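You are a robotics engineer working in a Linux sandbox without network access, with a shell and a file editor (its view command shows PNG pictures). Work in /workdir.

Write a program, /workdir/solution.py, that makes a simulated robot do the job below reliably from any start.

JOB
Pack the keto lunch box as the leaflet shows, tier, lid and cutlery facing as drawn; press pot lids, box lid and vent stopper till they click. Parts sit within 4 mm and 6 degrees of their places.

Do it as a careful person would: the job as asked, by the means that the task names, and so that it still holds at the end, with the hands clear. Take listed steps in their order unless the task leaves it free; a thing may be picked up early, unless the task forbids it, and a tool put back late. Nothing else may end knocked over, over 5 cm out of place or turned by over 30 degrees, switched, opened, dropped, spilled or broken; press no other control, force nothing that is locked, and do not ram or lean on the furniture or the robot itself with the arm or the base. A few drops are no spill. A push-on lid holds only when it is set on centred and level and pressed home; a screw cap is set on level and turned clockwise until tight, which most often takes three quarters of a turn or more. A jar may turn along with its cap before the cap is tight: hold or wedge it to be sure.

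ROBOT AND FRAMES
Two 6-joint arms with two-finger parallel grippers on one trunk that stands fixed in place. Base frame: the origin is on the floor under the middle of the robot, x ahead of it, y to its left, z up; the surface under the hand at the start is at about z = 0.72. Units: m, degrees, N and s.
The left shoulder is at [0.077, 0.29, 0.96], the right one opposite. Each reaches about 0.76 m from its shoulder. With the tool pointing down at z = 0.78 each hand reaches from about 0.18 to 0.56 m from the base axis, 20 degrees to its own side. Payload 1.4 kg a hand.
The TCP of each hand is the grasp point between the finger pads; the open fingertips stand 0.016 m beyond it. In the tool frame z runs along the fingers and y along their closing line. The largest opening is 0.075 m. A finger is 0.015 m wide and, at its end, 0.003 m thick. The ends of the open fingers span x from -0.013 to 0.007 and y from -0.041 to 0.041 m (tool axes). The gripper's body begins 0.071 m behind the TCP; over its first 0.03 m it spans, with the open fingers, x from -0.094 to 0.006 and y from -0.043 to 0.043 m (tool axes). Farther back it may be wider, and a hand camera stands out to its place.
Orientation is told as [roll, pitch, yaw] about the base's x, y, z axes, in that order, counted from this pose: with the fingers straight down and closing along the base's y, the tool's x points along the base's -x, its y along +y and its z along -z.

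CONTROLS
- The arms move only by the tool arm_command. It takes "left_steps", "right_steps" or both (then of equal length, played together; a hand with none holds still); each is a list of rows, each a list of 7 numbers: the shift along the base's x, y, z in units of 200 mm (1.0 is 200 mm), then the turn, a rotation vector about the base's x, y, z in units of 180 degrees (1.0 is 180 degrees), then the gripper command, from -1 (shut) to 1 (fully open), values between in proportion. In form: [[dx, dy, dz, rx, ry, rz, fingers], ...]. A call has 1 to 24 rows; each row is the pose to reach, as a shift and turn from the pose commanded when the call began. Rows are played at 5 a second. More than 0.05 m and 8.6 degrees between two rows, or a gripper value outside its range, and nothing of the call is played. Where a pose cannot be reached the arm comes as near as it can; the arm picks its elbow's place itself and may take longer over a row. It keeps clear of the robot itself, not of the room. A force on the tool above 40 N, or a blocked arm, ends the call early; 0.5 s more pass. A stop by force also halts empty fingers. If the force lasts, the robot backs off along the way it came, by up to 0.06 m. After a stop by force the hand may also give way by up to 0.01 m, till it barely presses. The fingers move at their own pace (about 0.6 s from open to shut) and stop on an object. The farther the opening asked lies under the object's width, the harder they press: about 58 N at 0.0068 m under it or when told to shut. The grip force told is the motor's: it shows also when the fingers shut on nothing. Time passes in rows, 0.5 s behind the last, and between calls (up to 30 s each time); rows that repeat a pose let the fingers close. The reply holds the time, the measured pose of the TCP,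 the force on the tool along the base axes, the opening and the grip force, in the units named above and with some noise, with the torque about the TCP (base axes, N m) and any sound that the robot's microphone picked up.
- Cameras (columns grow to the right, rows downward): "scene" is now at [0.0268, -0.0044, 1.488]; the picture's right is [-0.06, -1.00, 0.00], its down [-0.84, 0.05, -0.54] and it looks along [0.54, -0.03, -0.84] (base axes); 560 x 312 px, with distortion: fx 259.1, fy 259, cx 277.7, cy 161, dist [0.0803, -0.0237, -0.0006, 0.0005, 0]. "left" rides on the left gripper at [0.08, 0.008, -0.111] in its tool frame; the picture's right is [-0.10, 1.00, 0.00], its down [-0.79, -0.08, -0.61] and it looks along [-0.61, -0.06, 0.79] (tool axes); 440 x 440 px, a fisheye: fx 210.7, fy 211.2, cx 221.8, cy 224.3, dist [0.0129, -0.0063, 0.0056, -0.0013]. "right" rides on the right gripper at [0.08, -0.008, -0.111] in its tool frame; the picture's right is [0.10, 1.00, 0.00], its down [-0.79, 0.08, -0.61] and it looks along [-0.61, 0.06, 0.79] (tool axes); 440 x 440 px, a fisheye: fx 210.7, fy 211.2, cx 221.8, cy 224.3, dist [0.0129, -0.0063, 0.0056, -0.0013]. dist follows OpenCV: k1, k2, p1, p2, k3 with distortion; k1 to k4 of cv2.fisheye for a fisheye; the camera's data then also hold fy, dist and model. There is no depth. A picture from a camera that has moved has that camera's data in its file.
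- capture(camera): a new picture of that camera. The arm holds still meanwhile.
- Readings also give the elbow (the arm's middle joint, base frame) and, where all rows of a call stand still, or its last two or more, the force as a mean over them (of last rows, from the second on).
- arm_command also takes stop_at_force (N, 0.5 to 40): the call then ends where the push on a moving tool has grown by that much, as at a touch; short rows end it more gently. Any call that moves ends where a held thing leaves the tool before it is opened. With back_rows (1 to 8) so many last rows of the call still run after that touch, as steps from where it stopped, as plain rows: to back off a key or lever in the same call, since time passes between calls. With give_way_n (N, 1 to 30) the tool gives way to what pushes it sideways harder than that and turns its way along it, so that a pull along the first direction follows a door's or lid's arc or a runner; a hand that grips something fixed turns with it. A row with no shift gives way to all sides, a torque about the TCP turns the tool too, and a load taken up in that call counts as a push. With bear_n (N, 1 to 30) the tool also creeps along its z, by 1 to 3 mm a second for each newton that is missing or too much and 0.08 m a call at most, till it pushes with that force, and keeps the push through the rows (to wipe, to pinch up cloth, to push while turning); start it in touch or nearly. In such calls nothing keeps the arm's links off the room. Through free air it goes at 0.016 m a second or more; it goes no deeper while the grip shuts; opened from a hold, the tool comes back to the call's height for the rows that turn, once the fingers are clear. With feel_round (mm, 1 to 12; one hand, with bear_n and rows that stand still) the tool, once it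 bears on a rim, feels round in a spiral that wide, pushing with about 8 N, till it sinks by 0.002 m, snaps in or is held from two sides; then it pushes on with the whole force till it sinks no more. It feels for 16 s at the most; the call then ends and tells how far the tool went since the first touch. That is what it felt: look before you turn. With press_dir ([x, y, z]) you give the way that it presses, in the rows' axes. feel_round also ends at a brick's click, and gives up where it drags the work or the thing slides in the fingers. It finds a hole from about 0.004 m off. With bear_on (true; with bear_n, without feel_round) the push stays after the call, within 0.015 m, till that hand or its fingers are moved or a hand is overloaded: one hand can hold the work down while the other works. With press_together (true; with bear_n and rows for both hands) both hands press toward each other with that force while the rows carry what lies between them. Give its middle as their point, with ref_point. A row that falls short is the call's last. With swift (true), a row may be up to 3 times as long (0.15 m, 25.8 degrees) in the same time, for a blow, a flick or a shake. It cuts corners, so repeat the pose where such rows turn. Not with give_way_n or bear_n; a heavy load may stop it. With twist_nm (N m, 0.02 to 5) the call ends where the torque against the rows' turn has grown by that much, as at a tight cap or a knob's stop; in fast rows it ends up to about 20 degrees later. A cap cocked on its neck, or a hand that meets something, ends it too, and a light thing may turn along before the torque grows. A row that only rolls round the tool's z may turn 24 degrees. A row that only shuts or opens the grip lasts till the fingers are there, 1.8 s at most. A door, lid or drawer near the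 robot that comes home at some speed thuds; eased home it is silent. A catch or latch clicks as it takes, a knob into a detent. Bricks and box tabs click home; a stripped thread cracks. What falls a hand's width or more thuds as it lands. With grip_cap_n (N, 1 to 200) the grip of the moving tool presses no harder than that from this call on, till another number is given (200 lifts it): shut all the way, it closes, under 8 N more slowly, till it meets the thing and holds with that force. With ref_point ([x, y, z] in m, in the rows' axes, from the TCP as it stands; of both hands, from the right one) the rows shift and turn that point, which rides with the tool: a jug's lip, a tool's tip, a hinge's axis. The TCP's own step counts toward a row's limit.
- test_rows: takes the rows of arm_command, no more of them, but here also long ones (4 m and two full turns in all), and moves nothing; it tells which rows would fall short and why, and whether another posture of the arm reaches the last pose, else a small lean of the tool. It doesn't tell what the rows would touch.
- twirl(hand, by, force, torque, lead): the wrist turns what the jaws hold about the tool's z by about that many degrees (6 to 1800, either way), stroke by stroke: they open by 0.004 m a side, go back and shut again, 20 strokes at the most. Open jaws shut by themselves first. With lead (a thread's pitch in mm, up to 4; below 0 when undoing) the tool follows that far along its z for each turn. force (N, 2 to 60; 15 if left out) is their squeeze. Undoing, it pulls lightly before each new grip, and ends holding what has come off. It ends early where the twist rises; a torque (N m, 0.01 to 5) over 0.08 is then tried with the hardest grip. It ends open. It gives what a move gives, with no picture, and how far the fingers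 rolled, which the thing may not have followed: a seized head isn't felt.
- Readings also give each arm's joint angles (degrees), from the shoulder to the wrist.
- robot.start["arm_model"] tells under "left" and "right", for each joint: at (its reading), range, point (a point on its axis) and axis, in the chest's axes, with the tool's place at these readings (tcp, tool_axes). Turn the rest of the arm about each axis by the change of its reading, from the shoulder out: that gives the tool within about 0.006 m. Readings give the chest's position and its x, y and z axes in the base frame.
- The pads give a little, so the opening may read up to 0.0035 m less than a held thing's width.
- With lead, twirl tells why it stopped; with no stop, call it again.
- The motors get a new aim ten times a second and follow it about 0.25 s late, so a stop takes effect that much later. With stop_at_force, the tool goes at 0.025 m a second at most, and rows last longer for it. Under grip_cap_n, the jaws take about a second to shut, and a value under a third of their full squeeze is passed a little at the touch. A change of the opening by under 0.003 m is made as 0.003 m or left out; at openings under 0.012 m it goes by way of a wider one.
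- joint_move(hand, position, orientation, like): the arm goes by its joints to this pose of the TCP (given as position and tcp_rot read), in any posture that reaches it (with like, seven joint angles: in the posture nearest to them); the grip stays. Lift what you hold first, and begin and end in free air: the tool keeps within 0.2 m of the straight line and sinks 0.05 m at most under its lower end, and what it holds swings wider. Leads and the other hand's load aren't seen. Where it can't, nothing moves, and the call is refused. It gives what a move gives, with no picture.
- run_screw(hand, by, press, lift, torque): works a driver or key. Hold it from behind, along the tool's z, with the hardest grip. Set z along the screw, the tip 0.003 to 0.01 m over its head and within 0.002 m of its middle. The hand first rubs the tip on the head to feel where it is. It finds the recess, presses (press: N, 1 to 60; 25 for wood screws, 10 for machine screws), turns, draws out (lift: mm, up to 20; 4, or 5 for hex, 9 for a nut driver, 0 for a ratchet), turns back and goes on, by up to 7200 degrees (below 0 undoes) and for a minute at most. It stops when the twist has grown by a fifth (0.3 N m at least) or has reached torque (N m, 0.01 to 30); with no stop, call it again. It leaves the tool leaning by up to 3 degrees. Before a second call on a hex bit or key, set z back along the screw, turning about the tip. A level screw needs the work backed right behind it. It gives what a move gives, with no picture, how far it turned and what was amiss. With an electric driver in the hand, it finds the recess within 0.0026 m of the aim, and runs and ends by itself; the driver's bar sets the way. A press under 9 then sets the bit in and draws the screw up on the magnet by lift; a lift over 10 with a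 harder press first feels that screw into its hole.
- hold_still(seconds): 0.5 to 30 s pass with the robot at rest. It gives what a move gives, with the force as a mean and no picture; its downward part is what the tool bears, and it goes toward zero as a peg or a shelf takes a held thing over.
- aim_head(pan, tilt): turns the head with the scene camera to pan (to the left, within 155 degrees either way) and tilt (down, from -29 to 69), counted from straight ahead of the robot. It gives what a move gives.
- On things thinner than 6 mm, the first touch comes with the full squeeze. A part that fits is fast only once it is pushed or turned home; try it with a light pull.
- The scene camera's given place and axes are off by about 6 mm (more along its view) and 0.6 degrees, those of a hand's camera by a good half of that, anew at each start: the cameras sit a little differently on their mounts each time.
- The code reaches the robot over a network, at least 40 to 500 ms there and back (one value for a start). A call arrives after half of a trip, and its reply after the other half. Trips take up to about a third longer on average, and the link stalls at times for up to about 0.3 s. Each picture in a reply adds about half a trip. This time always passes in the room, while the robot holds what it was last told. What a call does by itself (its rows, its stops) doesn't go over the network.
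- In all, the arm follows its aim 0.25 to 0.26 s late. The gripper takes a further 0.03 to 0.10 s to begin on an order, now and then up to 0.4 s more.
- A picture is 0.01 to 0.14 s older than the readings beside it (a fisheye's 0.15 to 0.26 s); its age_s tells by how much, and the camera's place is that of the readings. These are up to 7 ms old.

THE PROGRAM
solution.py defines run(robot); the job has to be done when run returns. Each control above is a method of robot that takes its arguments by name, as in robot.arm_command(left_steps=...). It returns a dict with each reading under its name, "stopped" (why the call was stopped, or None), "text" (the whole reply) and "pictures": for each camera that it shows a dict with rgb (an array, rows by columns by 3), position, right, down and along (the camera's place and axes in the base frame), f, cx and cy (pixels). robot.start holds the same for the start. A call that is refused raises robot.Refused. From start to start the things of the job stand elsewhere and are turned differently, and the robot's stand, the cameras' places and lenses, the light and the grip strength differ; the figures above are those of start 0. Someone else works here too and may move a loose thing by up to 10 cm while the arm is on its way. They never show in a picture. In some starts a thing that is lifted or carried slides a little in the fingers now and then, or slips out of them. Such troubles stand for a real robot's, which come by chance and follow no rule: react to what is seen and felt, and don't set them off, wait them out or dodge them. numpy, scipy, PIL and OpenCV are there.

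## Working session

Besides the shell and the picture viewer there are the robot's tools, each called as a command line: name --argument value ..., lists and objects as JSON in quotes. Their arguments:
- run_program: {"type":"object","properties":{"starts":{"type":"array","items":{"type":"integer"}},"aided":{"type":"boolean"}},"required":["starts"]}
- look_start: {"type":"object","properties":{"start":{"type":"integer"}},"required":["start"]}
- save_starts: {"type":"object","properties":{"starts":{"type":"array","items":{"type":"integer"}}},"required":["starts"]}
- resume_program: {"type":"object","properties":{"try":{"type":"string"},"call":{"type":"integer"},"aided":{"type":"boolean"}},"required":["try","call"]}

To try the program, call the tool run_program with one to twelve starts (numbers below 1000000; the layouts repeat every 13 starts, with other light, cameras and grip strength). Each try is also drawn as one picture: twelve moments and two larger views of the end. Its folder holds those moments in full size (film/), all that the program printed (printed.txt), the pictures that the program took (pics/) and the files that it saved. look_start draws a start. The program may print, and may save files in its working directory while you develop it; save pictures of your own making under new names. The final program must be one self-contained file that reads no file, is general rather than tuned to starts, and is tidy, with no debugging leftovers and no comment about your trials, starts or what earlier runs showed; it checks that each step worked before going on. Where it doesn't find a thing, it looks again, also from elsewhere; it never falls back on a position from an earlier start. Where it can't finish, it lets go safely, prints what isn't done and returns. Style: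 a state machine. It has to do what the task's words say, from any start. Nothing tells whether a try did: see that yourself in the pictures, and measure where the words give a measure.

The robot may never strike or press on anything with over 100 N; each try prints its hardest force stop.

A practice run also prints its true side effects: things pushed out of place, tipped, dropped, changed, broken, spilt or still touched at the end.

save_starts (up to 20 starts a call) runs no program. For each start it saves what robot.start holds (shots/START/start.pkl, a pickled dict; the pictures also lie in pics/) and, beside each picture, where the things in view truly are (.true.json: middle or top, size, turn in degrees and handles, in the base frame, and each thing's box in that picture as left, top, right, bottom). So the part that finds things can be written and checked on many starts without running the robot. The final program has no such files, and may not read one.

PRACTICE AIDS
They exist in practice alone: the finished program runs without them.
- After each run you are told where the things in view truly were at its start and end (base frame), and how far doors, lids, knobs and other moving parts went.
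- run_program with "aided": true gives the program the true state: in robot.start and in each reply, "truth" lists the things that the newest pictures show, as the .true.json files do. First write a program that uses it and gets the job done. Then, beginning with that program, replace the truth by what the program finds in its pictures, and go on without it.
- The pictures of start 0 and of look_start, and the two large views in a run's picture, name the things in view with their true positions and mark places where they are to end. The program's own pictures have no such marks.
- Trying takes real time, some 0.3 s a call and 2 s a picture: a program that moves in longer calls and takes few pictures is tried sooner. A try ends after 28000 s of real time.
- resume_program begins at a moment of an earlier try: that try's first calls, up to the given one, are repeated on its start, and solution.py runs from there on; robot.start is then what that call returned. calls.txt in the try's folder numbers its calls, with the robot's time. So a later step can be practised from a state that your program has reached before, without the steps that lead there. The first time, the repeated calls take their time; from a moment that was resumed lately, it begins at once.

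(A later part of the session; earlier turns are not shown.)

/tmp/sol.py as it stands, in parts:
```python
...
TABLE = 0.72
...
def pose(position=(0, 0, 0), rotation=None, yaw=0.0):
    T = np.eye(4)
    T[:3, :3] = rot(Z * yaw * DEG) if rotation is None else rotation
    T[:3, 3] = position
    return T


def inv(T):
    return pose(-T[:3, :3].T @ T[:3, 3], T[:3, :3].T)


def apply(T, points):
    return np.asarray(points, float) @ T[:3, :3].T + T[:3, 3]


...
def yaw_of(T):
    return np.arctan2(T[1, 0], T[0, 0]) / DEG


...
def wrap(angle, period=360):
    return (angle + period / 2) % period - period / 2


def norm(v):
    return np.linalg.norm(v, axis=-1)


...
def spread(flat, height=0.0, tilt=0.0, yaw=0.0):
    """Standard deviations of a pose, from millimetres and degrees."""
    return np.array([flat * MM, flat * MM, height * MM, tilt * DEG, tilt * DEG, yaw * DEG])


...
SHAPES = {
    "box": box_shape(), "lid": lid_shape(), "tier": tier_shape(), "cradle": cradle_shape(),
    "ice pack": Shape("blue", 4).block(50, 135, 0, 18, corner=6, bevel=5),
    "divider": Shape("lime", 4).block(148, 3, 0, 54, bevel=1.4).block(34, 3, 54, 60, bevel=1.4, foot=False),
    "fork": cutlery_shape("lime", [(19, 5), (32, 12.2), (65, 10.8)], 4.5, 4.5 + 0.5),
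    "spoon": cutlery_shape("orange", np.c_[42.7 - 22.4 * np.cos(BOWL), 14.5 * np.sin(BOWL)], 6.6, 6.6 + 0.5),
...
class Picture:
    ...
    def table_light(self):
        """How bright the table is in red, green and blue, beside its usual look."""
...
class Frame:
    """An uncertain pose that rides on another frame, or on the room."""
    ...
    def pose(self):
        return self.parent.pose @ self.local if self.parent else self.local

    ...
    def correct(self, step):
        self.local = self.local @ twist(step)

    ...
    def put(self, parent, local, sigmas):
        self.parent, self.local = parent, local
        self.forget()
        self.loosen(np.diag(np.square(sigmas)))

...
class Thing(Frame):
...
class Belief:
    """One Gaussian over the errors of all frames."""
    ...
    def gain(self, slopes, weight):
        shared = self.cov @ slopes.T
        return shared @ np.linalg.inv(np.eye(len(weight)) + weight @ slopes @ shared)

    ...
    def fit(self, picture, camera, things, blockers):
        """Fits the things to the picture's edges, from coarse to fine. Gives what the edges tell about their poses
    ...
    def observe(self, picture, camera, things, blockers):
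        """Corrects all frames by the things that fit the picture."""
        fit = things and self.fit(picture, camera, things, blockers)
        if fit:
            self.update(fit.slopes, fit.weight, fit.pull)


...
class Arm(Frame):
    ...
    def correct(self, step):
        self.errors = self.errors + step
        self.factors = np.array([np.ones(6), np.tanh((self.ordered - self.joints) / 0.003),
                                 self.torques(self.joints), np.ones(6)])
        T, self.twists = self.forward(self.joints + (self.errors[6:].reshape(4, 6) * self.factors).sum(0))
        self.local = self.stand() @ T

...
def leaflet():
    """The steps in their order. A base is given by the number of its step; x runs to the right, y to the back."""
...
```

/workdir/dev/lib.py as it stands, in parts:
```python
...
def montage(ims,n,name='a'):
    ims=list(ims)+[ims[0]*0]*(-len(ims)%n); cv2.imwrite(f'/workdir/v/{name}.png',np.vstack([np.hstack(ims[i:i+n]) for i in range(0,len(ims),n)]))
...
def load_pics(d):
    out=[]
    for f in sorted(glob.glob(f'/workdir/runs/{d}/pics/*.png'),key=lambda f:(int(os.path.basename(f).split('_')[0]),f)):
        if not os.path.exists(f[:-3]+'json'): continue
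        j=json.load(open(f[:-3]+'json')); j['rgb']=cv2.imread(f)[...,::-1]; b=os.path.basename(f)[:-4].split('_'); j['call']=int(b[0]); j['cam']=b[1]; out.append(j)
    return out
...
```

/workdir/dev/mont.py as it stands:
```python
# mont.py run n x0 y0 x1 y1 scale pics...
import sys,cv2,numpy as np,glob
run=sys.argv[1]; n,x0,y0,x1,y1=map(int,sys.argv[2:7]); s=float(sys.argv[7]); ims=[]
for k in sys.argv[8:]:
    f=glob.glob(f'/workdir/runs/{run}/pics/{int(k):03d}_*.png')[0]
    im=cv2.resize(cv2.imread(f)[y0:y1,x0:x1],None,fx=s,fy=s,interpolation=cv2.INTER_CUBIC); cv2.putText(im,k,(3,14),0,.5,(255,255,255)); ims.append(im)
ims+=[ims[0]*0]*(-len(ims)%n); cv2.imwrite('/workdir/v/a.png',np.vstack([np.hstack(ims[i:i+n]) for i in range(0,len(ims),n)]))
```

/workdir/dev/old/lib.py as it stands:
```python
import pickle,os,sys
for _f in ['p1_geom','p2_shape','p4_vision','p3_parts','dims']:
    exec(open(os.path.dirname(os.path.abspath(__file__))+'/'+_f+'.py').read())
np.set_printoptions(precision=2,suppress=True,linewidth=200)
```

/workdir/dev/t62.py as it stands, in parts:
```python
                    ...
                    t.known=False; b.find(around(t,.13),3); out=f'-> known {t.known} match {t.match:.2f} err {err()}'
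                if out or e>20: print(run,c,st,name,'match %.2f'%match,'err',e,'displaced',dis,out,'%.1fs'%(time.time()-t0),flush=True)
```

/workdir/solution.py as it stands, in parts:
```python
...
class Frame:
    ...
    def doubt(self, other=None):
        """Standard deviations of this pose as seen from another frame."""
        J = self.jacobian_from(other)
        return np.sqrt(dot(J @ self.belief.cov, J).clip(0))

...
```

View /workdir/v/a.png

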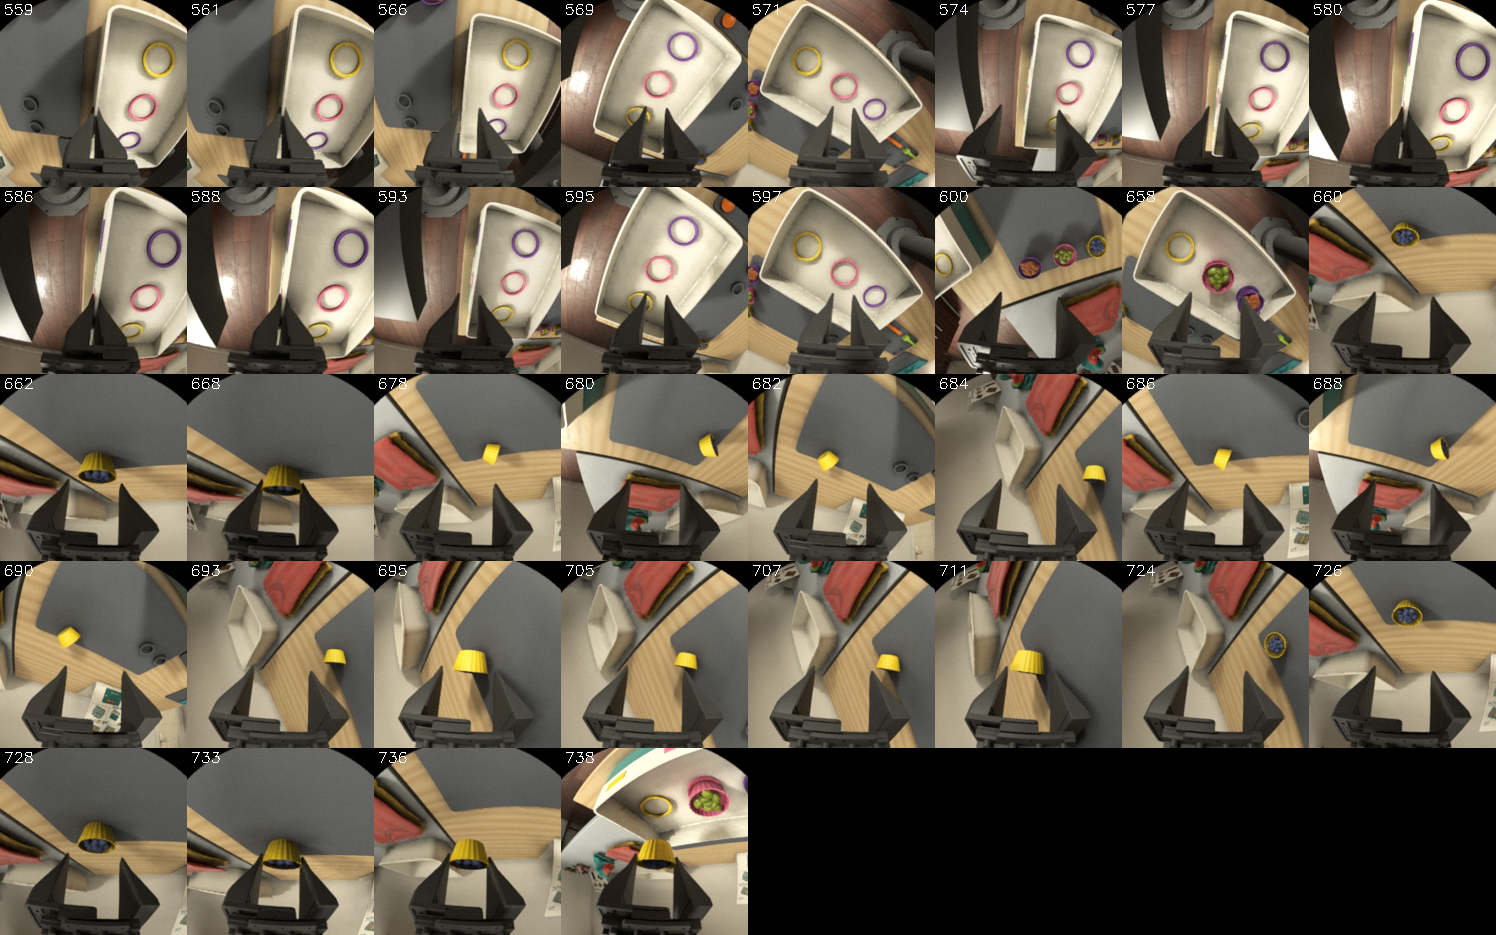

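```bash
cd /workdir && python3 dev/mont.py 034_start98 5 70 20 370 320 0.95 241 243 245 249 260 262 265 270 273 275 279 285 290 293 562; for s in $(seq 99 109); do python3 - <<EOF
import glob,os
P=sorted(int(os.path.basename(f).split('_')[0]) for f in glob.glob('/workdir/runs/034_start$s/pics/*.png'))[3:]
print($s,[(a,b) for a,b in zip(P,P[1:]) if b-a>8])
EOF
done
```

```text
99 [(472, 481)]
100 []
101 []
102 []
103 []
104 []
105 []
106 [(459, 469), (495, 504)]
107 [(481, 493)]
108 []
109 [(496, 505), (668, 678), (695, 705), (711, 724)]
```

View /workdir/v/a.png

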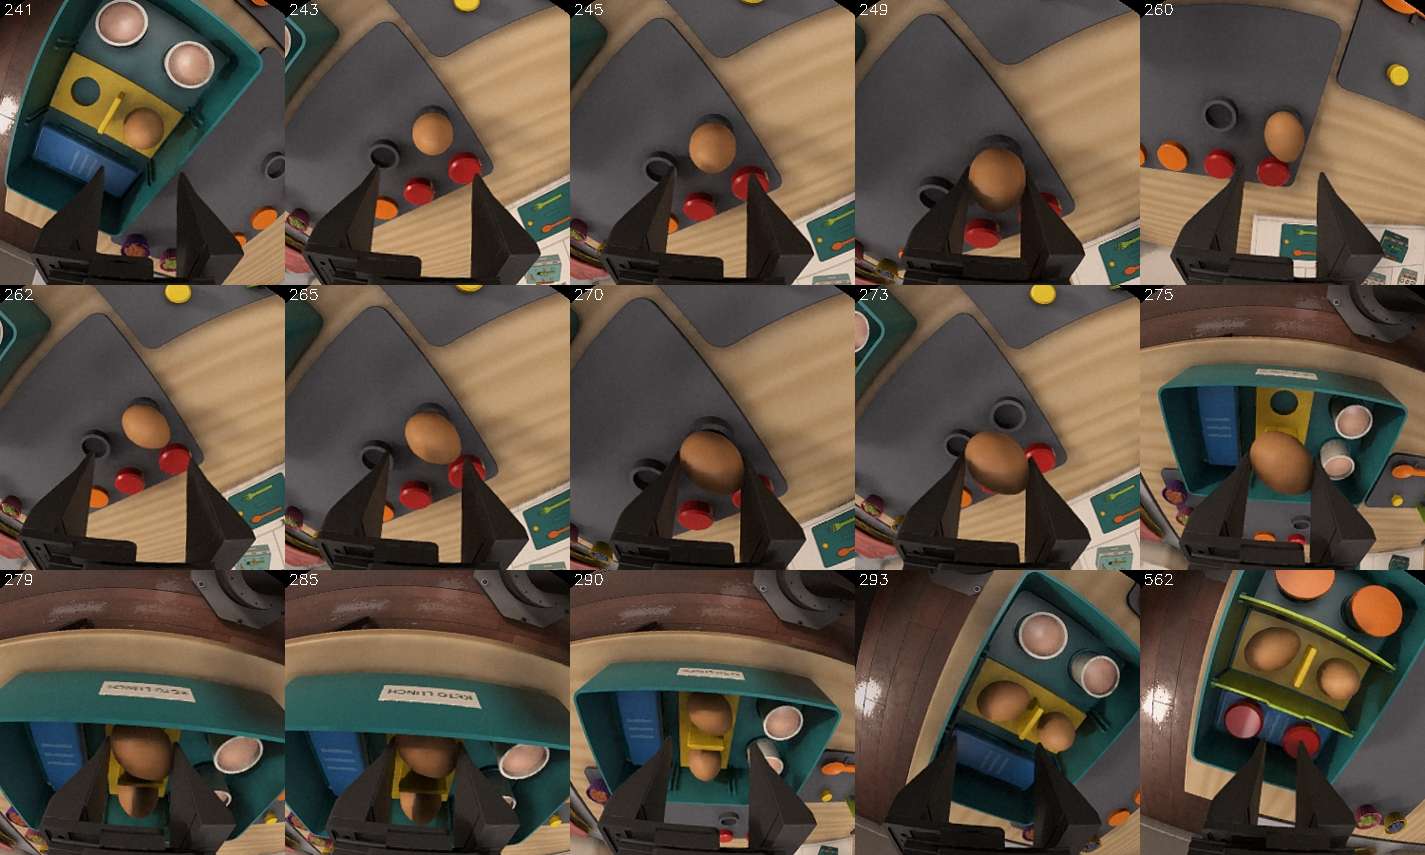

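```bash
cd /workdir; cat dev/track.py; cat dev/lib.py | head -60; sed -n 1,40p solution.py; grep -n "#" solution.py | grep -v "# ----" | cut -c1-170
```

```text
# track.py run x y z half : crops round a world point in every picture that shows it from near by
exec(open('/workdir/dev/lib.py').read())
run=sys.argv[1]; P=np.array(list(map(float,sys.argv[2:5]))); half=float(sys.argv[5]); far=float(sys.argv[6]) if len(sys.argv)>6 else .36; lo,hi=(map(int,sys.argv[7:9]) if len(sys.argv)>7 else (0,9999)); ims=[]
for p in load_pics(run):
    if not lo<=p['call']<=hi: continue
    pic=Picture(p); Q=apply(inv(pic.camera),P); px=pic.project(Q)
    if Q[2]<0.05 or not pic.shows(px) or (norm(Q)>far and p['cam']!='scene'): continue
    r=half*pic.focal[0]/norm(Q); g=np.stack(np.meshgrid(np.linspace(-r,r,120),np.linspace(-r,r,120)),-1)+px
    im=np.ascontiguousarray(pic.sample(g)[...,::-1].clip(0,255).astype(np.uint8)); cv2.putText(im,str(p['call'])+p['cam'][0],(2,11),0,.4,(255,255,255)); ims.append(im)
print(len(ims)); ims=ims[::int(np.ceil(len(ims)/60))] if len(ims)>60 else ims; montage(ims,10)
import pickle,os,sys,glob,time,json
for _f in sorted(glob.glob(os.environ.get('SRC','/workdir/src')+'/[0-8]*.py')): exec(compile(open(_f).read().replace('surprise=surprise)','surprise=surprise,rim=rim,share=share)'),_f,'exec'))
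np.set_printoptions(precision=2,suppress=True,linewidth=200)
def draw(pic,rim,s=2):
    im=cv2.resize(pic.rgb[...,::-1].clip(0,255).astype(np.uint8),None,fx=s,fy=s,interpolation=cv2.INTER_CUBIC)
    for p,w in zip(rim.pixel,getattr(rim,'share',np.ones(len(rim.pixel)))): cv2.circle(im,tuple(int(v) for v in ((p+.5)*s-.5)*16),12,(0,255,0) if w>.5 else (0,0,255),-1,cv2.LINE_AA,4)
    return im
def montage(ims,n,name='a'):
    ims=list(ims)+[ims[0]*0]*(-len(ims)%n); cv2.imwrite(f'/workdir/v/{name}.png',np.vstack([np.hstack(ims[i:i+n]) for i in range(0,len(ims),n)]))
NAMES={'upper tier':'tier','dip pot':'pot','hard boiled egg':'egg','waxed cheese round':'cheese','lunch fork':'fork','lunch spoon':'spoon','egg cradle':'cradle'}
def truth_list(things):
    return [(NAMES.get(t['name'],t['name']),pose([*t['centre'][:2],t['foot_top_z'][0]],yaw=t['yaw'])) for t in things]
def true_world(i):
    O=[]
    for f in sorted(glob.glob(f'/workdir/shots/{i%13}/pics/*.true.json')):
        for n,T in truth_list(json.load(open(f))['things']):
            if not any(n==m and norm(T[:3,3]-U[:3,3])<.01 for m,U in O): O.append((n,T))
    d=dict(O); R=d['cradle']@pose([-.474,.28,0]); Tt=d['tier']
    return O+[('box',pose([.6053,-.0498,.72],yaw=-90)),('lid',Tt@pose([0,.1886,0])),('pot lid',R@pose([.6365,-.394,0])),('pot lid',R@pose([.6365,-.47,0])),('stopper',pose([.4645,-.1403,.728])),
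      ('right tray',R@pose([.5543,-.4,-.008])),('middle tray',pose([.435,-.0506,.72])),('left tray',Tt@pose([0,.094,-.008]))]
def load_pics(d):
    out=[]
    for f in sorted(glob.glob(f'/workdir/runs/{d}/pics/*.png'),key=lambda f:(int(os.path.basename(f).split('_')[0]),f)):
        if not os.path.exists(f[:-3]+'json'): continue
        j=json.load(open(f[:-3]+'json')); j['rgb']=cv2.imread(f)[...,::-1]; b=os.path.basename(f)[:-4].split('_'); j['call']=int(b[0]); j['cam']=b[1]; out.append(j)
    return out
def start_of(i):
    class Rb: start=pickle.load(open(f'/workdir/shots/{i}/start.pkl','rb'))
    return Rb
def replay(run,i,extra=None):
    """EKF over a recorded tour; gives views with per-picture refitted poses of the things in the camera's frame"""
    B=Belief(); arms={h:Arm(B,start_of(i),h) for h in('left','right')}; things=[]
    for a in arms.values(): a.limits[2,0]=0.05
    for n,T in true_world(i):
        if 'tray' in n: continue
        t=Thing(B,n,SHAPES[n]); s=spread(3,.3,.1,1) if n in('box','lid','pot lid','stopper') else spread(.4,.3,.1,.3)
        if n=='divider': s=np.array([.001,.002,.0003,.06,.002,.01])
        t.put(None,T,s); things.append(t)
    views=[]; pics=load_pics(run); light={}
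    for p in pics:
        if p['cam']=='scene': continue
        light.setdefault(p['cam'],Picture(p).table_light())
    for p in pics:
        if p['cam']=='scene': continue
        a=arms[p['cam']]; pic=Picture(p,light[p['cam']]); T=pic.camera@inv(a.mount)
        e=a.errors.copy(); a.errors=e*0; q=a.posture(T); a.errors=e
        if q is None: q=a.inverse(T,a.joints)[0]
        a.wanted=q; a.arrive(T,q)
        before=a.camera.pose
        B.observe(pic,a.camera,things+a.fingers)
        views.append(dict(p=p,pic=pic,cam=p['cam'],call=p['call'],C=a.camera.pose,tool=a.pose,rim=B.rim,jump=untwist(inv(before)@a.camera.pose),
                          seen={k:(t.shown,round(t.match,2)) for k,t in enumerate(things) if t.shown>=10},rel=[inv(a.camera.pose)@t.pose for t in things]))
    return B,arms,things,views
def ortho(v,k,area,z,s=6,axes=(0,1,2)):
    T=v['rel'][k]; x=np.arange(area[0],area[1],1/s); y=np.arange(area[3],area[2],-1/s)
    P=np.zeros((len(y),len(x),3)); P[...,axes[0]]=x; P[...,axes[1]]=y[:,None]; P[...,axes[2]]=z
    Q=apply(T,P*MM); px=v['pic'].project(Q); im=v['pic'].sample(px); ok=v['pic'].shows(px)&(Q[...,2]>0)
    return im*ok[...,None]
def grid(im,area,s=6,step=10,gain=1.0):
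    im=np.ascontiguousarray((im*gain)[...,::-1].clip(0,255).astype(np.uint8)); o=im.copy()
"""Packs the keto lunch box.

Every part is a model whose edges are fitted to the pictures. One Kalman filter holds the parts' poses and the
errors of the arms and cameras. A state machine takes the parts in the leaflet's order, and checks each step.
"""
import re
from types import SimpleNamespace

import cv2
import numpy as np
from scipy.linalg import block_diag
from scipy.spatial import ConvexHull
from scipy.spatial.transform import Rotation

MM = 0.001
DEG = np.pi / 180
X, Y, Z = np.eye(3)
TABLE = 0.72


# ---------------------------------------------------------------- poses

def rot(vector):
    """Rotation matrix of a rotation vector."""
    return cv2.Rodrigues(np.asarray(vector, float))[0]


def rotvec(matrix):
    return Rotation.from_matrix(matrix[:3, :3]).as_rotvec()


def pose(position=(0, 0, 0), rotation=None, yaw=0.0):
    T = np.eye(4)
    T[:3, :3] = rot(Z * yaw * DEG) if rotation is None else rotation
    T[:3, 3] = position
    return T


def inv(T):
    return pose(-T[:3, :3].T @ T[:3, 3], T[:3, :3].T)
102:COLOURS = dict(  # hue, saturation and its spread, brightness beside that of the table
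126:        self.step, self.period = step, period  # the period is the turn after which it looks the same; 0 if round
127:        self.edges = np.zeros((0, 20))  # point, tangent, the two faces' normals, radius, inner, wall, colour
128:        self.rounds = np.zeros((0, 4))  # radius, height and normal of a turned surface
529:PINCH = np.array([2, 0, 10]) * MM  # the point between the fingertips, in the tool's frame
600:        self.shown = 0  # its outline's points in the last picture
601:        self.match = 0.0  # the share of them that fitted, on its worst sides
602:        self.support = 0.0  # how many of all its edge points fitted
603:        self.freedom = self.loose()  # how it may move by itself
604:        self.props, self.floor = [], 0.0  # how it may stand propped up over its floor, just after it was let go
782:        self.sense = np.sign(self.axes[0, 2])  # which way the first and the last joint count
786:        self.limits[2, 0] = 42 * DEG  # a straighter elbow makes friction read as a great force
789:        self.bias = np.zeros(6)  # how far a command has to lie from where the tool is to come to rest
1062:SOFT = 5  # the grip on food, in newtons
1072:UNSTEADY = "egg", "divider"  # these stand only in a holder
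1073:SLIDING = "cradle", "cheese"  # nothing holds these in their places
1074:TIPPING = "pot", "pot lid", "divider", "tier", "lid", "stopper", "spoon", "fork"  # a tilt of these shows in a picture
1075:LYING = {"box": 0, "egg": 10, "spoon": 15, "fork": 15}  # millimetres over the table where not on the bare tray
1332:    STATION = np.array([0.335, -0.38])  # where the right arm packs the box with ease
1333:    RELAY = np.array([0.31, 0.04])  # where both arms reach
1346:        self.blocked = []  # poses of the tool on the way to which a load was stopped again and again
```

```bash
cd /workdir && sed -n '/^class Picture/,/^class Frame/p' solution.py | head -90; sed -n '/^def box_shape/,/^def /p' solution.py | head -40; grep -n "^def \|^class \|^SHAPES" solution.py | head -80
```

```text
class Picture:
    def __init__(self, data, light=1.0):
        self.fisheye = data["model"] == "fisheye"
        self.focal = np.array([data["f"], data["fy"]], float)
        self.centre = np.array([data["cx"], data["cy"]], float)
        self.dist = np.array(data["dist"], float)
        u, _, v = np.linalg.svd(np.array([data["right"], data["down"], data["along"]]).T)
        self.camera = pose(data["position"], u @ v)
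        self.rgb = np.minimum(data["rgb"] / np.float32(light), np.float32(255 / np.max(light)))

    def project(self, points):
        """Pixels of points given in the camera's frame."""
        k = self.dist
        if self.fisheye:
            r = np.hypot(points[..., 0], points[..., 1])[..., None] + 1e-12
            t = np.arctan2(r, points[..., 2:]).clip(max=1.4)
            flat = points[..., :2] / r * t * (1 + t**2 * (k[0] + t**2 * (k[1] + t**2 * (k[2] + t**2 * k[3]))))
        else:
            flat = (points[..., :2] / points[..., 2:].clip(min=1e-3)).clip(-1.6, 1.6)
            r2 = dot(flat, flat)[..., None]
            flat = (flat * (1 + r2 * (k[0] + r2 * (k[1] + r2 * k[4])) + 2 * (flat @ k[[3, 2]])[..., None])
                    + r2 * k[[3, 2]])
        return flat * self.focal + self.centre

    def slopes(self, points):
        pixels = self.project(points)
        return pixels, np.stack([self.project(points + 1e-5 * axis) - pixels for axis in (X, Y, Z)], -1) * 1e5

    def shows(self, pixels):
        """Whether pixels lie in the picture and, in a hand's picture, off the gripper's body."""
        inside = ((pixels > 3) & (pixels < np.array(self.rgb.shape[1::-1]) - 4)).all(-1)
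        if self.fisheye:
            inside &= (norm(pixels - 220) < 222) & (pixels[..., 1] < 400)
            inside &= (pixels[..., 1] < 280) | (abs(pixels[..., 0] - 222) > 130)
        return inside

    def sample(self, pixels):
        pixels = pixels.astype(np.float32)
        return cv2.remap(self.rgb, pixels[..., 0], pixels[..., 1], cv2.INTER_CUBIC,
                         borderMode=cv2.BORDER_REPLICATE).clip(0)

    def table_light(self):
        """How bright the table is in red, green and blue, beside its usual look."""
        points = apply(inv(self.camera), np.mgrid[0.25:0.7:60j, -0.6:0.55:150j, TABLE:TABLE:1j].reshape(3, -1).T)
        pixels = self.project(points)
        rgb = self.sample(pixels[None, self.shows(pixels) & (points[:, 2] > 0)])[0] + 1
        bright, cast = rgb.max(1), np.ones(3)
        clear = (bright > 0.6 * np.percentile(bright, 80)) & (bright < 245)
        for limit in 4, 3, 2.5:
            wood = norm(tones(rgb / cast, COLOURS["wood"])[:, :2]) < limit
            cast = np.median((rgb / rgb[:, 1:2])[wood & clear], 0) / [1.16, 1, 0.75]
        return cast * np.percentile((rgb / cast)[wood].max(1), 70) / 185

    def edges_near(self, rim, shaded, reach):
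        """The five offsets along each of a rim's normals that look most like the edge of a thing of that colour,
        with scores. In the hand's shade any edge counts a little."""
        offsets = np.arange(-reach - 3, reach + 3.1, 0.5)
        lines = rim.pixel[:, None] + offsets[:, None] * rim.normal[:, None]
        aside = (rim.normal[:, ::-1] * [1, -1])[:, None]
        rgb = (self.sample(lines - 1.2 * aside) + self.sample(lines) + self.sample(lines + 1.2 * aside)) / 3
        step = norm(rgb[:, 7:-5] + rgb[:, 8:-4] - rgb[:, 5:-7] - rgb[:, 4:-8]) / 3
        bright = rgb.sum(-1) + 3
        contrast = step / (0.02 * bright[:, 6:-6] + 4)
        unlike = norm(tones(rgb, rim.colour[:, None]))
        within, beyond = unlike[:, 2:-10], unlike[:, 10:-2]
        own = 1 / (1 + (within / 3) ** 4)
        lit = bright[:, 8:-4] > bright[:, 4:-8]
        gate = np.where(rim.inner[:, None], 0.5 * lit * own / (1 + (beyond / 3) ** 4),
                        own * (0.1 + np.clip((beyond - within) / 1.5, -0.1, 0.9)))
        gate = np.maximum(gate, 0.25 * (shaded & ~rim.inner)[:, None])
        a, b, c = step[:, :-2], step[:, 1:-1], step[:, 2:]
        score = ((b >= a) & (b > c)) * (gate * contrast**2 / (0.25 + contrast**2))[:, 1:-1]
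        bleed = 0.5 * (bright[:, 3:-11] - bright[:, 11:-3]) / (bright[:, 3:-11] + bright[:, 11:-3])
        bleed -= 0.13 * ~rim.inner[:, None]
        place = offsets[7:-7] + 0.25 * ((c - a) / (2 * b - a - c + 1e-6)).clip(-1, 1) - bleed
        best = np.argsort(-score, axis=1)[:, :5]
        return np.take_along_axis(place, best, 1), np.take_along_axis(score, best, 1)

    def outlines(self, shapes, placings, wanted):
        """The unhidden edge points of the wanted shapes, which stand at the given poses in the camera's frame,
        and how each moves in the picture as its shape moves."""
        rows = []
        for i in wanted:
            T = placings[i]
            point, tangent, out, colour, wall, inner, outline, shows = shapes[i].contour(inv(T)[:3, 3])
            seen = apply(T, point)
            keep = np.flatnonzero(shows & self.shows(self.project(seen)) & (seen[:, 2] > 0.02))
            pixels, slopes = self.slopes(seen[keep])
            slopes = slopes @ T[:3, :3]
            normal = unit(np.einsum("nij,nj->ni", slopes, tangent[keep])[:, ::-1] * [1, -1])
def box_shape():
    shape = Shape("teal", period=360).tub(245.5, 155.5, 10.5, 3, 0, 4, 71.6, 0.9)
    shape.loop(239.4, 150, 7.3, 71.6, out=-1, inner=True)
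    for side in (-1, 1):
        shape.collar(20.5, 24.5, 4, 9, (-80.2, 35.6 * side), inner=True)
    shape.painted("white")
    for side in (-1, 1):
        shape.line([-31, -78, 35.1 + 10.5 * side], [31, -78, 35.1 + 10.5 * side], -Y, Y + 1e-3 * side * Z)
    return shape


def tier_shape():
23:def rot(vector):
28:def rotvec(matrix):
32:def pose(position=(0, 0, 0), rotation=None, yaw=0.0):
39:def inv(T):
43:def apply(T, points):
47:def twist(d):
52:def untwist(T):
56:def adjoint(T):
61:def shifted(T, shift):
65:def yaw_of(T):
69:def tilt_of(T):
73:def wrap(angle, period=360):
77:def norm(v):
81:def unit(v):
85:def dot(a, b):
89:def tool(yaw, lean=0.0, roll=0.0):
95:def spread(flat, height=0.0, tilt=0.0, yaw=0.0):
112:def tones(rgb, colour):
121:class Shape:
299:def finger_shape(side):
312:def box_shape():
323:def tier_shape():
330:def lid_shape():
342:def cradle_shape():
347:def egg_shape():
353:def cutlery_shape(colour, head, z0, z1):
357:def cup_shape(colour):
362:SHAPES = {
378:class Picture:
533:class Frame:
595:class Thing(Frame):
671:class Belief:
747:def hand_points(width, spare=0.0):
760:class Stopped(Exception):
764:class Arm(Frame):
1038:def grip(height, width, force=200, spots=((0, 0, 0),)):
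1044:def step(name, base, at, entry, click=False, tip=0, play=4):
1051:def error(step):
1078:def leaflet():
1101:def around(thing, reach):
1106:class Bench:
1330:class Job:
1812:def run(robot):
```

```bash
cd /workdir && sed -n 533,745p solution.py; sed -n '/    def capture/,/    def displaced/p' solution.py | head -70
```

```text
class Frame:
    """An uncertain pose that rides on another frame, or on the room."""

    def __init__(self, belief, parent, local, sigmas):
        self.belief, self.parent, self.local = belief, parent, local
        self.index = slice(len(belief.cov), len(belief.cov) + len(sigmas))
        belief.cov = block_diag(belief.cov, np.diag(np.square(sigmas)))
        belief.frames.append(self)

    @property
    def pose(self):
        return self.parent.pose @ self.local if self.parent else self.local

    @property
    def position(self):
        return self.pose[:3, 3]

    def rides(self, other):
        return self is other or (self.parent is not None and self.parent.rides(other))

    def jacobian(self):
        J = self.parent.jacobian() if self.parent else np.zeros((6, len(self.belief.cov)))
        J[:, self.index] = adjoint(self.pose)
        return J

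    def jacobian_from(self, other):
        return adjoint(inv(self.pose)) @ (self.jacobian() - (other.jacobian() if other else 0))

    def doubt(self, other=None):
        """Standard deviations of this pose as seen from another frame."""
        J = self.jacobian_from(other)
        return np.sqrt(dot(J @ self.belief.cov, J).clip(0))

    def correct(self, step):
        self.local = self.local @ twist(step)

    def loosen(self, variance):
        self.belief.cov[self.index, self.index] += variance

    def forget(self, keep=np.zeros(6)):
        self.belief.cov[self.index] *= keep[:, None]
        self.belief.cov[:, self.index] *= keep

    def put(self, parent, local, sigmas):
        self.parent, self.local = parent, local
        self.forget()
        self.loosen(np.diag(np.square(sigmas)))

    def assume(self, local, sigmas, about=np.eye(4)):
        """Takes in that the frame's pose on its parent is about this one; the sigmas count at the pose `about`."""
        back, weight = adjoint(inv(about)), np.diag(np.square(1 / sigmas))
        miss = back @ untwist(inv(self.local) @ local)
        self.belief.update(back @ self.jacobian_from(self.parent), weight, weight @ miss)

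    def hang(self, parent, turn=np.eye(4)):
        """Lets the frame ride on another from now on, with its own axes turned so."""
        change = np.eye(len(self.belief.cov))
        change[self.index] = adjoint(inv(turn)) @ self.jacobian_from(parent)
        self.belief.cov = change @ self.belief.cov @ change.T
        self.parent, self.local = parent, (inv(parent.pose) @ self.pose if parent else self.pose) @ turn


class Thing(Frame):
    def __init__(self, belief, name, shape):
        super().__init__(belief, None, np.eye(4), np.zeros(6))
        self.name, self.shape = name, shape
        self.known, self.held, self.strikes = False, False, 0
        self.shown = 0  # its outline's points in the last picture
        self.match = 0.0  # the share of them that fitted, on its worst sides
        self.support = 0.0  # how many of all its edge points fitted
        self.freedom = self.loose()  # how it may move by itself
        self.props, self.floor = [], 0.0  # how it may stand propped up over its floor, just after it was let go

    @property
    def seen(self):
        return self.shown >= 10 and self.match > 0.35

    def variance(self, flat, height=0.0, tilt=0.0, yaw=0.0):
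        """The variance of a move about the thing's middle, given in millimetres and degrees."""
        turns = np.array([1, 1, self.shape.period > 0]) * min(1, 0.08 / self.shape.reach)
        root = adjoint(pose(self.shape.middle)) * spread(flat, height, tilt, yaw) * np.r_[1, 1, 1, turns]
        return root @ root.T

    def loose(self):
        """The variance of a move on a level top, or in a rack."""
        uneven, lean = 0.25 * (self.parent is None), 3 * DEG * (self.name == "divider")
        return self.variance(4, uneven, uneven, 3) + np.diag(np.r_[0, 0, 0, lean, 0, 0] ** 2)

    def lift(self, place):
        """How high the highest point of the thing's foot stands over a place."""
        foot = self.shape.corners * [1, 1, 0]
        return (apply(self.pose, foot)[:, 2] - apply(place, foot)[:, 2]).max()

    def levelled(self, point):
        """The thing's pose, set upright about one of its points unless it clearly leans. A divider may lean far in
        its rack and would jam there if it were lifted so: the fingers right it about a point near its foot."""
        point, limit = (point * [1, 1, 0.4], 14) if self.name == "divider" else (point, 5)
        upright = pose(apply(self.pose, point), yaw=yaw_of(self.pose)) @ pose(-point)
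        return upright if tilt_of(self.pose) < limit else self.pose

    def settle(self, height, may_tip):
        """Takes in that the thing, once let go, has most likely come to rest level at that height."""
        level = pose([*apply(self.local, self.shape.middle[2] / 2 * Z)[:2], height], yaw=yaw_of(self.local))
        foot = self.shape.corners[self.shape.corners[:, 2] < self.shape.low[2] + 4 * MM]
        props = [untwist(inv(level) @ self.local)]
        for way in X, Y, -X, -Y:
            edge = (foot @ way).max()
            props.append(adjoint(pose(edge * way))[:, 3:] @ np.cross(Z, way) * min(2.5 * MM / edge, 6 * DEG))
        self.local, self.props, self.floor = level, props if may_tip else [], height + self.shape.low[2]
        self.forget(np.array([1, 1, 0, 0, 0, 1]))
        self.loosen(self.variance(1, 0.25, 0.25, 0.7))

    def moves(self):
        """The ways in which the thing may have moved: how unlikely each is, its variance, and whether it tips."""
        slides = [(2.5 * np.sqrt(size) + 1.5 * (size > 0), size**2 * self.freedom, False) for size in (0, 0.4, 1, 3)]
        return slides + [(6, 0.3 * self.freedom + np.outer(prop, prop), True) for prop in self.props]

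    def sinks(self, move):
        return apply(self.local @ twist(move), self.shape.corners)[:, 2].min() < self.floor - 1 * MM

    def clamp(self, arm, grasp):
        """Takes in that the fingers have centred the thing, which can now slip only along their pads."""
        across = grasp[:3, 1]
        pinch = pose(apply(grasp, PINCH), np.array([np.cross(across, Z), across, Z]).T)
        free, keyed = 1e3, self.shape.period > 0
        self.hang(arm)
        self.loosen(self.variance(2 if keyed else 0.7, 0.2, 0.5, 2))
        root = adjoint(pinch) * [0, 3 * MM, 0, 4 * DEG * keyed, 0, 4 * DEG * keyed]
        self.loosen(root @ root.T)
        self.assume(inv(grasp), np.array([free, 0.4 * MM, free, 0.6 * DEG, free, 0.4 * DEG if keyed else free]), pinch)
        root = adjoint(pinch) * [3 * MM, 0.3 * MM, 3 * MM, 0.4 * DEG, 4 * DEG, 0.4 * DEG]
        self.held, self.freedom, self.props = True, root @ root.T, []

    def unclamp(self, base):
        self.hang(base)
        self.held, self.freedom = False, self.loose()


class Belief:
    """One Gaussian over the errors of all frames."""

    def __init__(self):
        self.frames, self.cov = [], np.zeros((0, 0))

    def gain(self, slopes, weight):
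        shared = self.cov @ slopes.T
        return shared @ np.linalg.inv(np.eye(len(weight)) + weight @ slopes @ shared)

    def update(self, slopes, weight, pull):
        """Takes in a measurement of `slopes @ errors`, given in information form."""
        gain = self.gain(slopes, weight)
        for frame in self.frames:
            frame.correct(gain[frame.index] @ pull)
        self.cov = self.cov - gain @ weight @ (slopes @ self.cov)
        self.cov = (self.cov + self.cov.T) / 2

    def fit(self, picture, camera, things, blockers):
        """Fits the things to the picture's edges, from coarse to fine. Gives what the edges tell about their poses
        in the camera's frame, the edges' mean log likelihood, and how unlikely those poses were."""
        shapes = [thing.shape for thing in things + blockers]
        believed = [inv(camera.pose) @ thing.pose for thing in things + blockers]
        slopes = np.vstack([thing.jacobian_from(camera) for thing in things])
        blur = np.concatenate([spread(1.5, 2.5, 1, 1) * (0.05 + norm(T[:3, 3])) for T in believed[:len(things)]])
        prior = slopes @ self.cov @ slopes.T + np.diag(blur**2)
        change = np.zeros((len(things), 6))
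        for thing in things:
            thing.shown, thing.match, thing.support = 0, 0.0, 0.0
        for widths in ((1.4, 1.0, 0.7, 0.5), (0.4, 0.28, 0.2), (0.1, 0.05, 0.0)):
            placings = [T @ twist(d) for T, d in zip(believed, change)] + believed[len(things):]
            rim = picture.outlines(shapes, placings, range(len(things)))
            if len(rim.owner) < 10:
                return None
            gain = np.zeros((len(rim.owner), len(things), 6))
            gain[np.arange(len(gain)), rim.owner] = rim.gain
            gain = gain.reshape(len(gain), -1)
            doubt = np.sqrt(dot(gain @ prior, gain))
            reach = int(np.clip(2.5 * widths[0] * np.percentile(doubt, 98) + 3, 4, 30))
            places, scores = picture.edges_near(rim, np.array([thing.held for thing in things])[rim.owner], reach)
            places = places + (gain @ change.ravel())[:, None]
            wall = np.unique(rim.wall, return_inverse=True)[1]
            for width in np.repeat(widths, 2):
                sigma = np.hypot(width * doubt, 0.9)
                bell = np.exp(-0.5 * ((places - (gain @ change.ravel())[:, None]) / sigma[:, None]) ** 2)
                near = scores * bell
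                total = np.bincount(wall, near.sum(1))
                share = near.sum(1) / (total[wall] + 0.08)
                weighted = gain.T * (0.6 * share / sigma**2)
                weight, pull = weighted @ gain, weighted @ (dot(near, places) / (near.sum(1) + 1e-9))
                change = np.linalg.solve(np.eye(len(pull)) + prior @ weight, prior @ pull).reshape(-1, 6)
        for i, thing in enumerate(things):
            own = (rim.owner == i) & rim.outline
            thing.shown, thing.support = own.sum(), share[rim.owner == i].sum()
            fitted, facing = (total / (total + 0.08))[wall[own]], (rim.normal[own] @ COMPASS) ** 4
            thing.match = ((fitted @ facing + 2 * fitted.sum() / max(1, own.sum())) / (facing.sum(0) + 2)).min()
        trusted = np.repeat([thing.seen for thing in things], 6)
        weight = weight * np.outer(trusted, trusted)
        soften = np.linalg.inv(np.eye(len(weight)) + weight * blur**2)
        best = np.zeros(len(total))
        np.maximum.at(best, wall, (bell * scores / (scores + 0.08)).max(1))
        likeness = np.log(0.1 + best).mean()
        surprise = (change.ravel() @ np.linalg.solve(prior, change.ravel())
                    + np.linalg.slogdet(np.eye(len(weight)) + prior @ soften @ weight)[1]) / 2
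        return SimpleNamespace(slopes=slopes, weight=soften @ weight, pull=soften @ (pull * trusted), count=len(best),
                               change=change, likeness=likeness, surprise=surprise)

    def observe(self, picture, camera, things, blockers):
        """Corrects all frames by the things that fit the picture."""
        fit = things and self.fit(picture, camera, things, blockers)
        if fit:
            self.update(fit.slopes, fit.weight, fit.pull)


# ---------------------------------------------------------------- arms
    def capture(self, arm=None):
        """Takes a picture with an arm's camera, once the arm is at rest, or with the head's."""
        name = arm.side if arm else "scene"
        for _ in range(3):
            reply = self.robot.capture(camera=name)
            self.picture = Picture(reply["pictures"][name], self.light[name])
            if not arm:
                break
            arm.listen(reply)
            before = arm.position
            arm.arrive(self.picture.camera @ inv(arm.mount), arm.joints)
            if norm(arm.position - before) < 1.5 * MM:
                break
        self.camera = arm.camera if arm else self.head

    def others(self, *things):
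        fingers = [finger for arm in self.arms.values() for finger in arm.fingers]
        return [thing for thing in self.known + fingers if thing not in things]

    def look(self, arm, *suspects):
        """Takes a picture and corrects the belief by it. The suspects may have moved since they were last seen,
        with whatever rides on them."""
        self.capture(arm)
        steady = [thing for thing in self.known if not any(map(thing.rides, suspects))]
        if arm and arm.opening > 0.07:
            steady += arm.fingers
        self.belief.observe(self.picture, self.camera, steady, self.others(*steady))
        for thing in steady:
            self.review(thing)
        for i, thing in enumerate(suspects):
            self.follow(thing, [other for other in self.known
                                if other.rides(thing) and not any(map(other.rides, suspects[i + 1:]))])

    def review(self, thing):
        """Forgets a loose thing that twice hasn't been where it should."""
        if thing.seen:
            thing.strikes = 0
        elif thing.shown > 25 and thing.match < 0.15 and norm(thing.position - self.camera.position) < 0.4:
            thing.strikes += 1
            thing.known &= thing.strikes < 2 or thing.parent is not None or thing.name == "box"

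    def follow(self, thing, group):
        """Takes a thing to have moved only where that makes its group fit the picture clearly better."""
        best, slack, count = -np.inf, 0 * thing.freedom, 0
        for cost, variance, tips in thing.moves():
            thing.loosen(variance)
            fit = self.belief.fit(self.picture, self.camera, group, self.others(*group))
            sunk = fit and tips and thing.sinks(self.belief.gain(fit.slopes, fit.weight)[thing.index] @ fit.pull)
            thing.loosen(-variance)
            if fit and not sunk and any(other.seen for other in group):
                count = count or fit.count
                evidence = 0.6 * count * fit.likeness - fit.surprise - cost
                if evidence > best:
                    best, slack = evidence, variance
        thing.loosen(slack)
        fit = self.belief.fit(self.picture, self.camera, group, self.others(*group))
        if fit and (slack.any() or thing.shape.period or not thing.held):
            self.belief.update(fit.slopes, fit.weight, fit.pull)

    def explained(self, thing, T):
        """Whether a known thing stands in that place, or one of like colour covers it in the picture."""
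        middle, eye = apply(T, thing.shape.middle)[None], self.camera.position
        for other in self.known:
            back = inv(other.pose)
            if other.shape.gap(apply(back, middle)) < 8 * MM:
                return True
            alike = other.shape.colour[:2] @ thing.shape.colour[:2] > 0.9 or other.name == "tier"
            if alike and other.shape.hides(apply(back, eye), apply(back, 2 * middle - eye))[0]:
                return True
        return False
```

```bash
cd /workdir/dev && cat > t84.py <<'EOF'
# measures the inner parts on the last pictures of the open box
from lib import *
import re
END={98:(.338,-.377),99:(.298,-.397),100:(.325,-.373),101:(.337,-.374),102:(.336,-.377),103:(.338,-.374),104:(.328,-.377),105:(.33,-.379),106:(.335,-.376),107:(.331,-.377),108:(.333,-.373),109:(.331,-.375)}
ims=[]
for s in map(int,sys.argv[1:]):
    P=load_pics(f'034_start{s}'); k=next(i for i,p in enumerate(P) if p['cam']=='left' and p['call']>400 and p['position'][0]>.4)
    light=Picture(next(p for p in P if p['cam']=='right' and p['call']>12)).table_light()
    B=Belief(); S=leaflet(); T=[]
    for i,st in enumerate(S[:13]):
        t=Thing(B,st.name,SHAPES[st.name]); t.known=True
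        if i==0: t.put(None,pose([*END[s],TABLE],yaw=-90),spread(.1,.1,.1,.1))
        else: t.put(T[st.base],st.place,spread(3,.3,.3,3*(t.shape.period>0)) if 'lid' not in st.name else spread(.5,1.5,1,0))
        T.append(t); st.thing=t
    last=[p for p in P[k-5:k] if p['cam']=='right' and p['position'][2]>.9][-3:]
    for p in last:
        pic=Picture(p,light); cam=Frame(B,None,pic.camera,spread(10,10,2.5,2.5))
        for _ in range(2):
            f=B.fit(pic,cam,[T[0]],[]); cam.correct(B.gain(f.slopes,f.weight)[cam.index]@f.pull)
        B.observe(pic,cam,T,[])
    out=[]
    for i,st in enumerate(S[1:13],1):
        off=inv(st.place)@st.thing.local; d=apply(off,st.thing.shape.middle)-st.thing.shape.middle
        out.append('%s %.1f'%(st.name[:3]+st.name[4:5]*(' ' in st.name),norm(d)*1e3)+('/%.0f'%abs(wrap(yaw_of(off),st.thing.shape.period)) if st.thing.shape.period else '')+('' if st.thing.seen else '?'))
    print(s,len(last),'box %.2f'%T[0].match,' '.join(out),flush=True)
EOF
(timeout 250 python3 t84.py 98 99 100 101 102 103 > /tmp/m1.txt 2>&1 & timeout 250 python3 t84.py 104 105 106 107 108 109 > /tmp/m2.txt 2>&1; wait); cat /tmp/m1.txt /tmp/m2.txt
```

```text
98 3 box 0.69 cra 1.3/0 icep 0.6/0 pot 1.7? pot 3.2? egg 3.4 egg 3.3 che 0.5 che 1.4 potl 0.5 potl 1.6 div 2.0/0? div 0.5/0?
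99 3 box 0.56 cra 1.3/0 icep 1.2/0 pot 1.5? pot 2.1? egg 0.3 egg 0.5? che 0.6 che 1.5 potl 0.8 potl 1.0 div 1.9/0 div 2.2/0
100 3 box 0.67 cra 0.9/0 icep 1.2/1 pot 2.1? pot 1.7? egg 2.7 egg 0.7 che 0.7 che 1.5 potl 0.4 potl 0.8 div 1.4/0? div 2.5/0?
101 3 box 0.60 cra 1.0/0 icep 0.0/0? pot 0.9? pot 1.7 egg 0.9 egg 0.3? che 2.3 che 1.2 potl 0.4 potl 0.7 div 0.9/0 div 2.6/0
102 3 box 0.66 cra 0.9/0 icep 0.5/0 pot 1.3? pot 1.9? egg 2.3 egg 1.3 che 0.3 che 1.9 potl 0.4 potl 0.9 div 1.8/0? div 1.1/0
103 3 box 0.61 cra 1.6/0 icep 0.3/0 pot 0.8? pot 2.2? egg 1.9 egg 0.4? che 0.9 che 1.0 potl 0.3 potl 1.1 div 1.2/0 div 1.7/0
104 3 box 0.63 cra 1.6/0 icep 1.0/3 pot 1.9? pot 1.8? egg 1.0 egg 0.1? che 0.7 che 1.6 potl 0.7 potl 0.9 div 1.5/0 div 1.2/0
105 3 box 0.67 cra 1.7/0 icep 3.4/0 pot 2.1? pot 2.6? egg 1.6 egg 0.2? che 0.6 che 2.0 potl 1.8 potl 1.7 div 1.5/0 div 4.7/1
106 3 box 0.72 cra 1.4/0 icep 0.4/0 pot 1.6? pot 2.7? egg 2.4 egg 0.3 che 1.7 che 1.4 potl 0.1 potl 0.6 div 1.2/0? div 0.4/0?
107 3 box 0.66 cra 1.9/0 icep 2.0/2 pot 1.9? pot 1.6? egg 1.0 egg 1.6? che 1.8 che 1.3 potl 0.6 potl 0.9 div 1.9/0? div 1.7/0
108 3 box 0.52 cra 1.9/0 icep 1.1/0 pot 1.1? pot 0.7? egg 3.0 egg 0.6? che 1.4 che 1.5 potl 0.4 potl 0.6 div 1.0/0 div 3.8/0
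109 3 box 0.69 cra 2.2/0 icep 1.3/2? pot 1.6? pot 1.7? egg 0.6? egg 0.2? che 0.6 che 0.7 potl 0.1 potl 0.7 div 1.8/0? div 2.8/0
```

```bash
cd /workdir/dev && sed -n '/^SHAPES/,/^class Picture/p' ../solution.py | grep -n -i divider; cat >> t84.py <<'EOF'
    for i in (11,12):
        t=T[i]; print('   divider',i,'box frame offset',(apply(t.local,t.shape.middle)-apply(S[i].place,t.shape.middle))*1e3,'sigma (own axes)',t.doubt(T[0])[:3]*1e3,'match %.2f'%t.match)
    for p in [p for p in P[k-5:k] if p['cam']=='right'][-4:]:
        im=cv2.resize(np.ascontiguousarray(p['rgb'][0:300,70:400,::-1]),None,fx=1.4,fy=1.4,interpolation=cv2.INTER_CUBIC); cv2.putText(im,f"{s}:{p['call']}",(3,14),0,.5,(255,255,255)); ims.append(im)
montage(ims,4)
EOF
timeout 250 python3 t84.py 105 108 104
```

```text
4:    "divider": Shape("lime", 4).block(148, 3, 0, 54, bevel=1.4).block(34, 3, 54, 60, bevel=1.4, foot=False),
105 3 box 0.67 cra 1.7/0 icep 3.4/0 pot 2.1? pot 2.6? egg 1.6 egg 0.2? che 0.6 che 2.0 potl 1.8 potl 1.7 div 1.5/0 div 4.7/1
   divider 11 box frame offset [-1.38 -0.66 -0.15] sigma (own axes) [0.57 0.46 0.28] match 0.85
   divider 12 box frame offset [-4.68 -0.14  0.41] sigma (own axes) [0.61 0.42 0.28] match 0.45
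108 3 box 0.52 cra 1.9/0 icep 1.1/0 pot 1.1? pot 0.7? egg 3.0 egg 0.6? che 1.4 che 1.5 potl 0.4 potl 0.6 div 1.0/0 div 3.8/0
   divider 11 box frame offset [-0.95 -0.41 -0.08] sigma (own axes) [0.57 0.47 0.28] match 0.78
   divider 12 box frame offset [-2.31 -3.02  0.37] sigma (own axes) [0.67 0.4  0.29] match 0.73
104 3 box 0.63 cra 1.6/0 icep 1.0/3 pot 1.9? pot 1.8? egg 1.0 egg 0.1? che 0.7 che 1.6 potl 0.7 potl 0.9 div 1.5/0 div 1.2/0
   divider 11 box frame offset [-1.5  -0.35 -0.08] sigma (own axes) [0.61 0.47 0.28] match 0.75
   divider 12 box frame offset [-0.3   1.13 -0.15] sigma (own axes) [0.61 0.46 0.29] match 0.77
```

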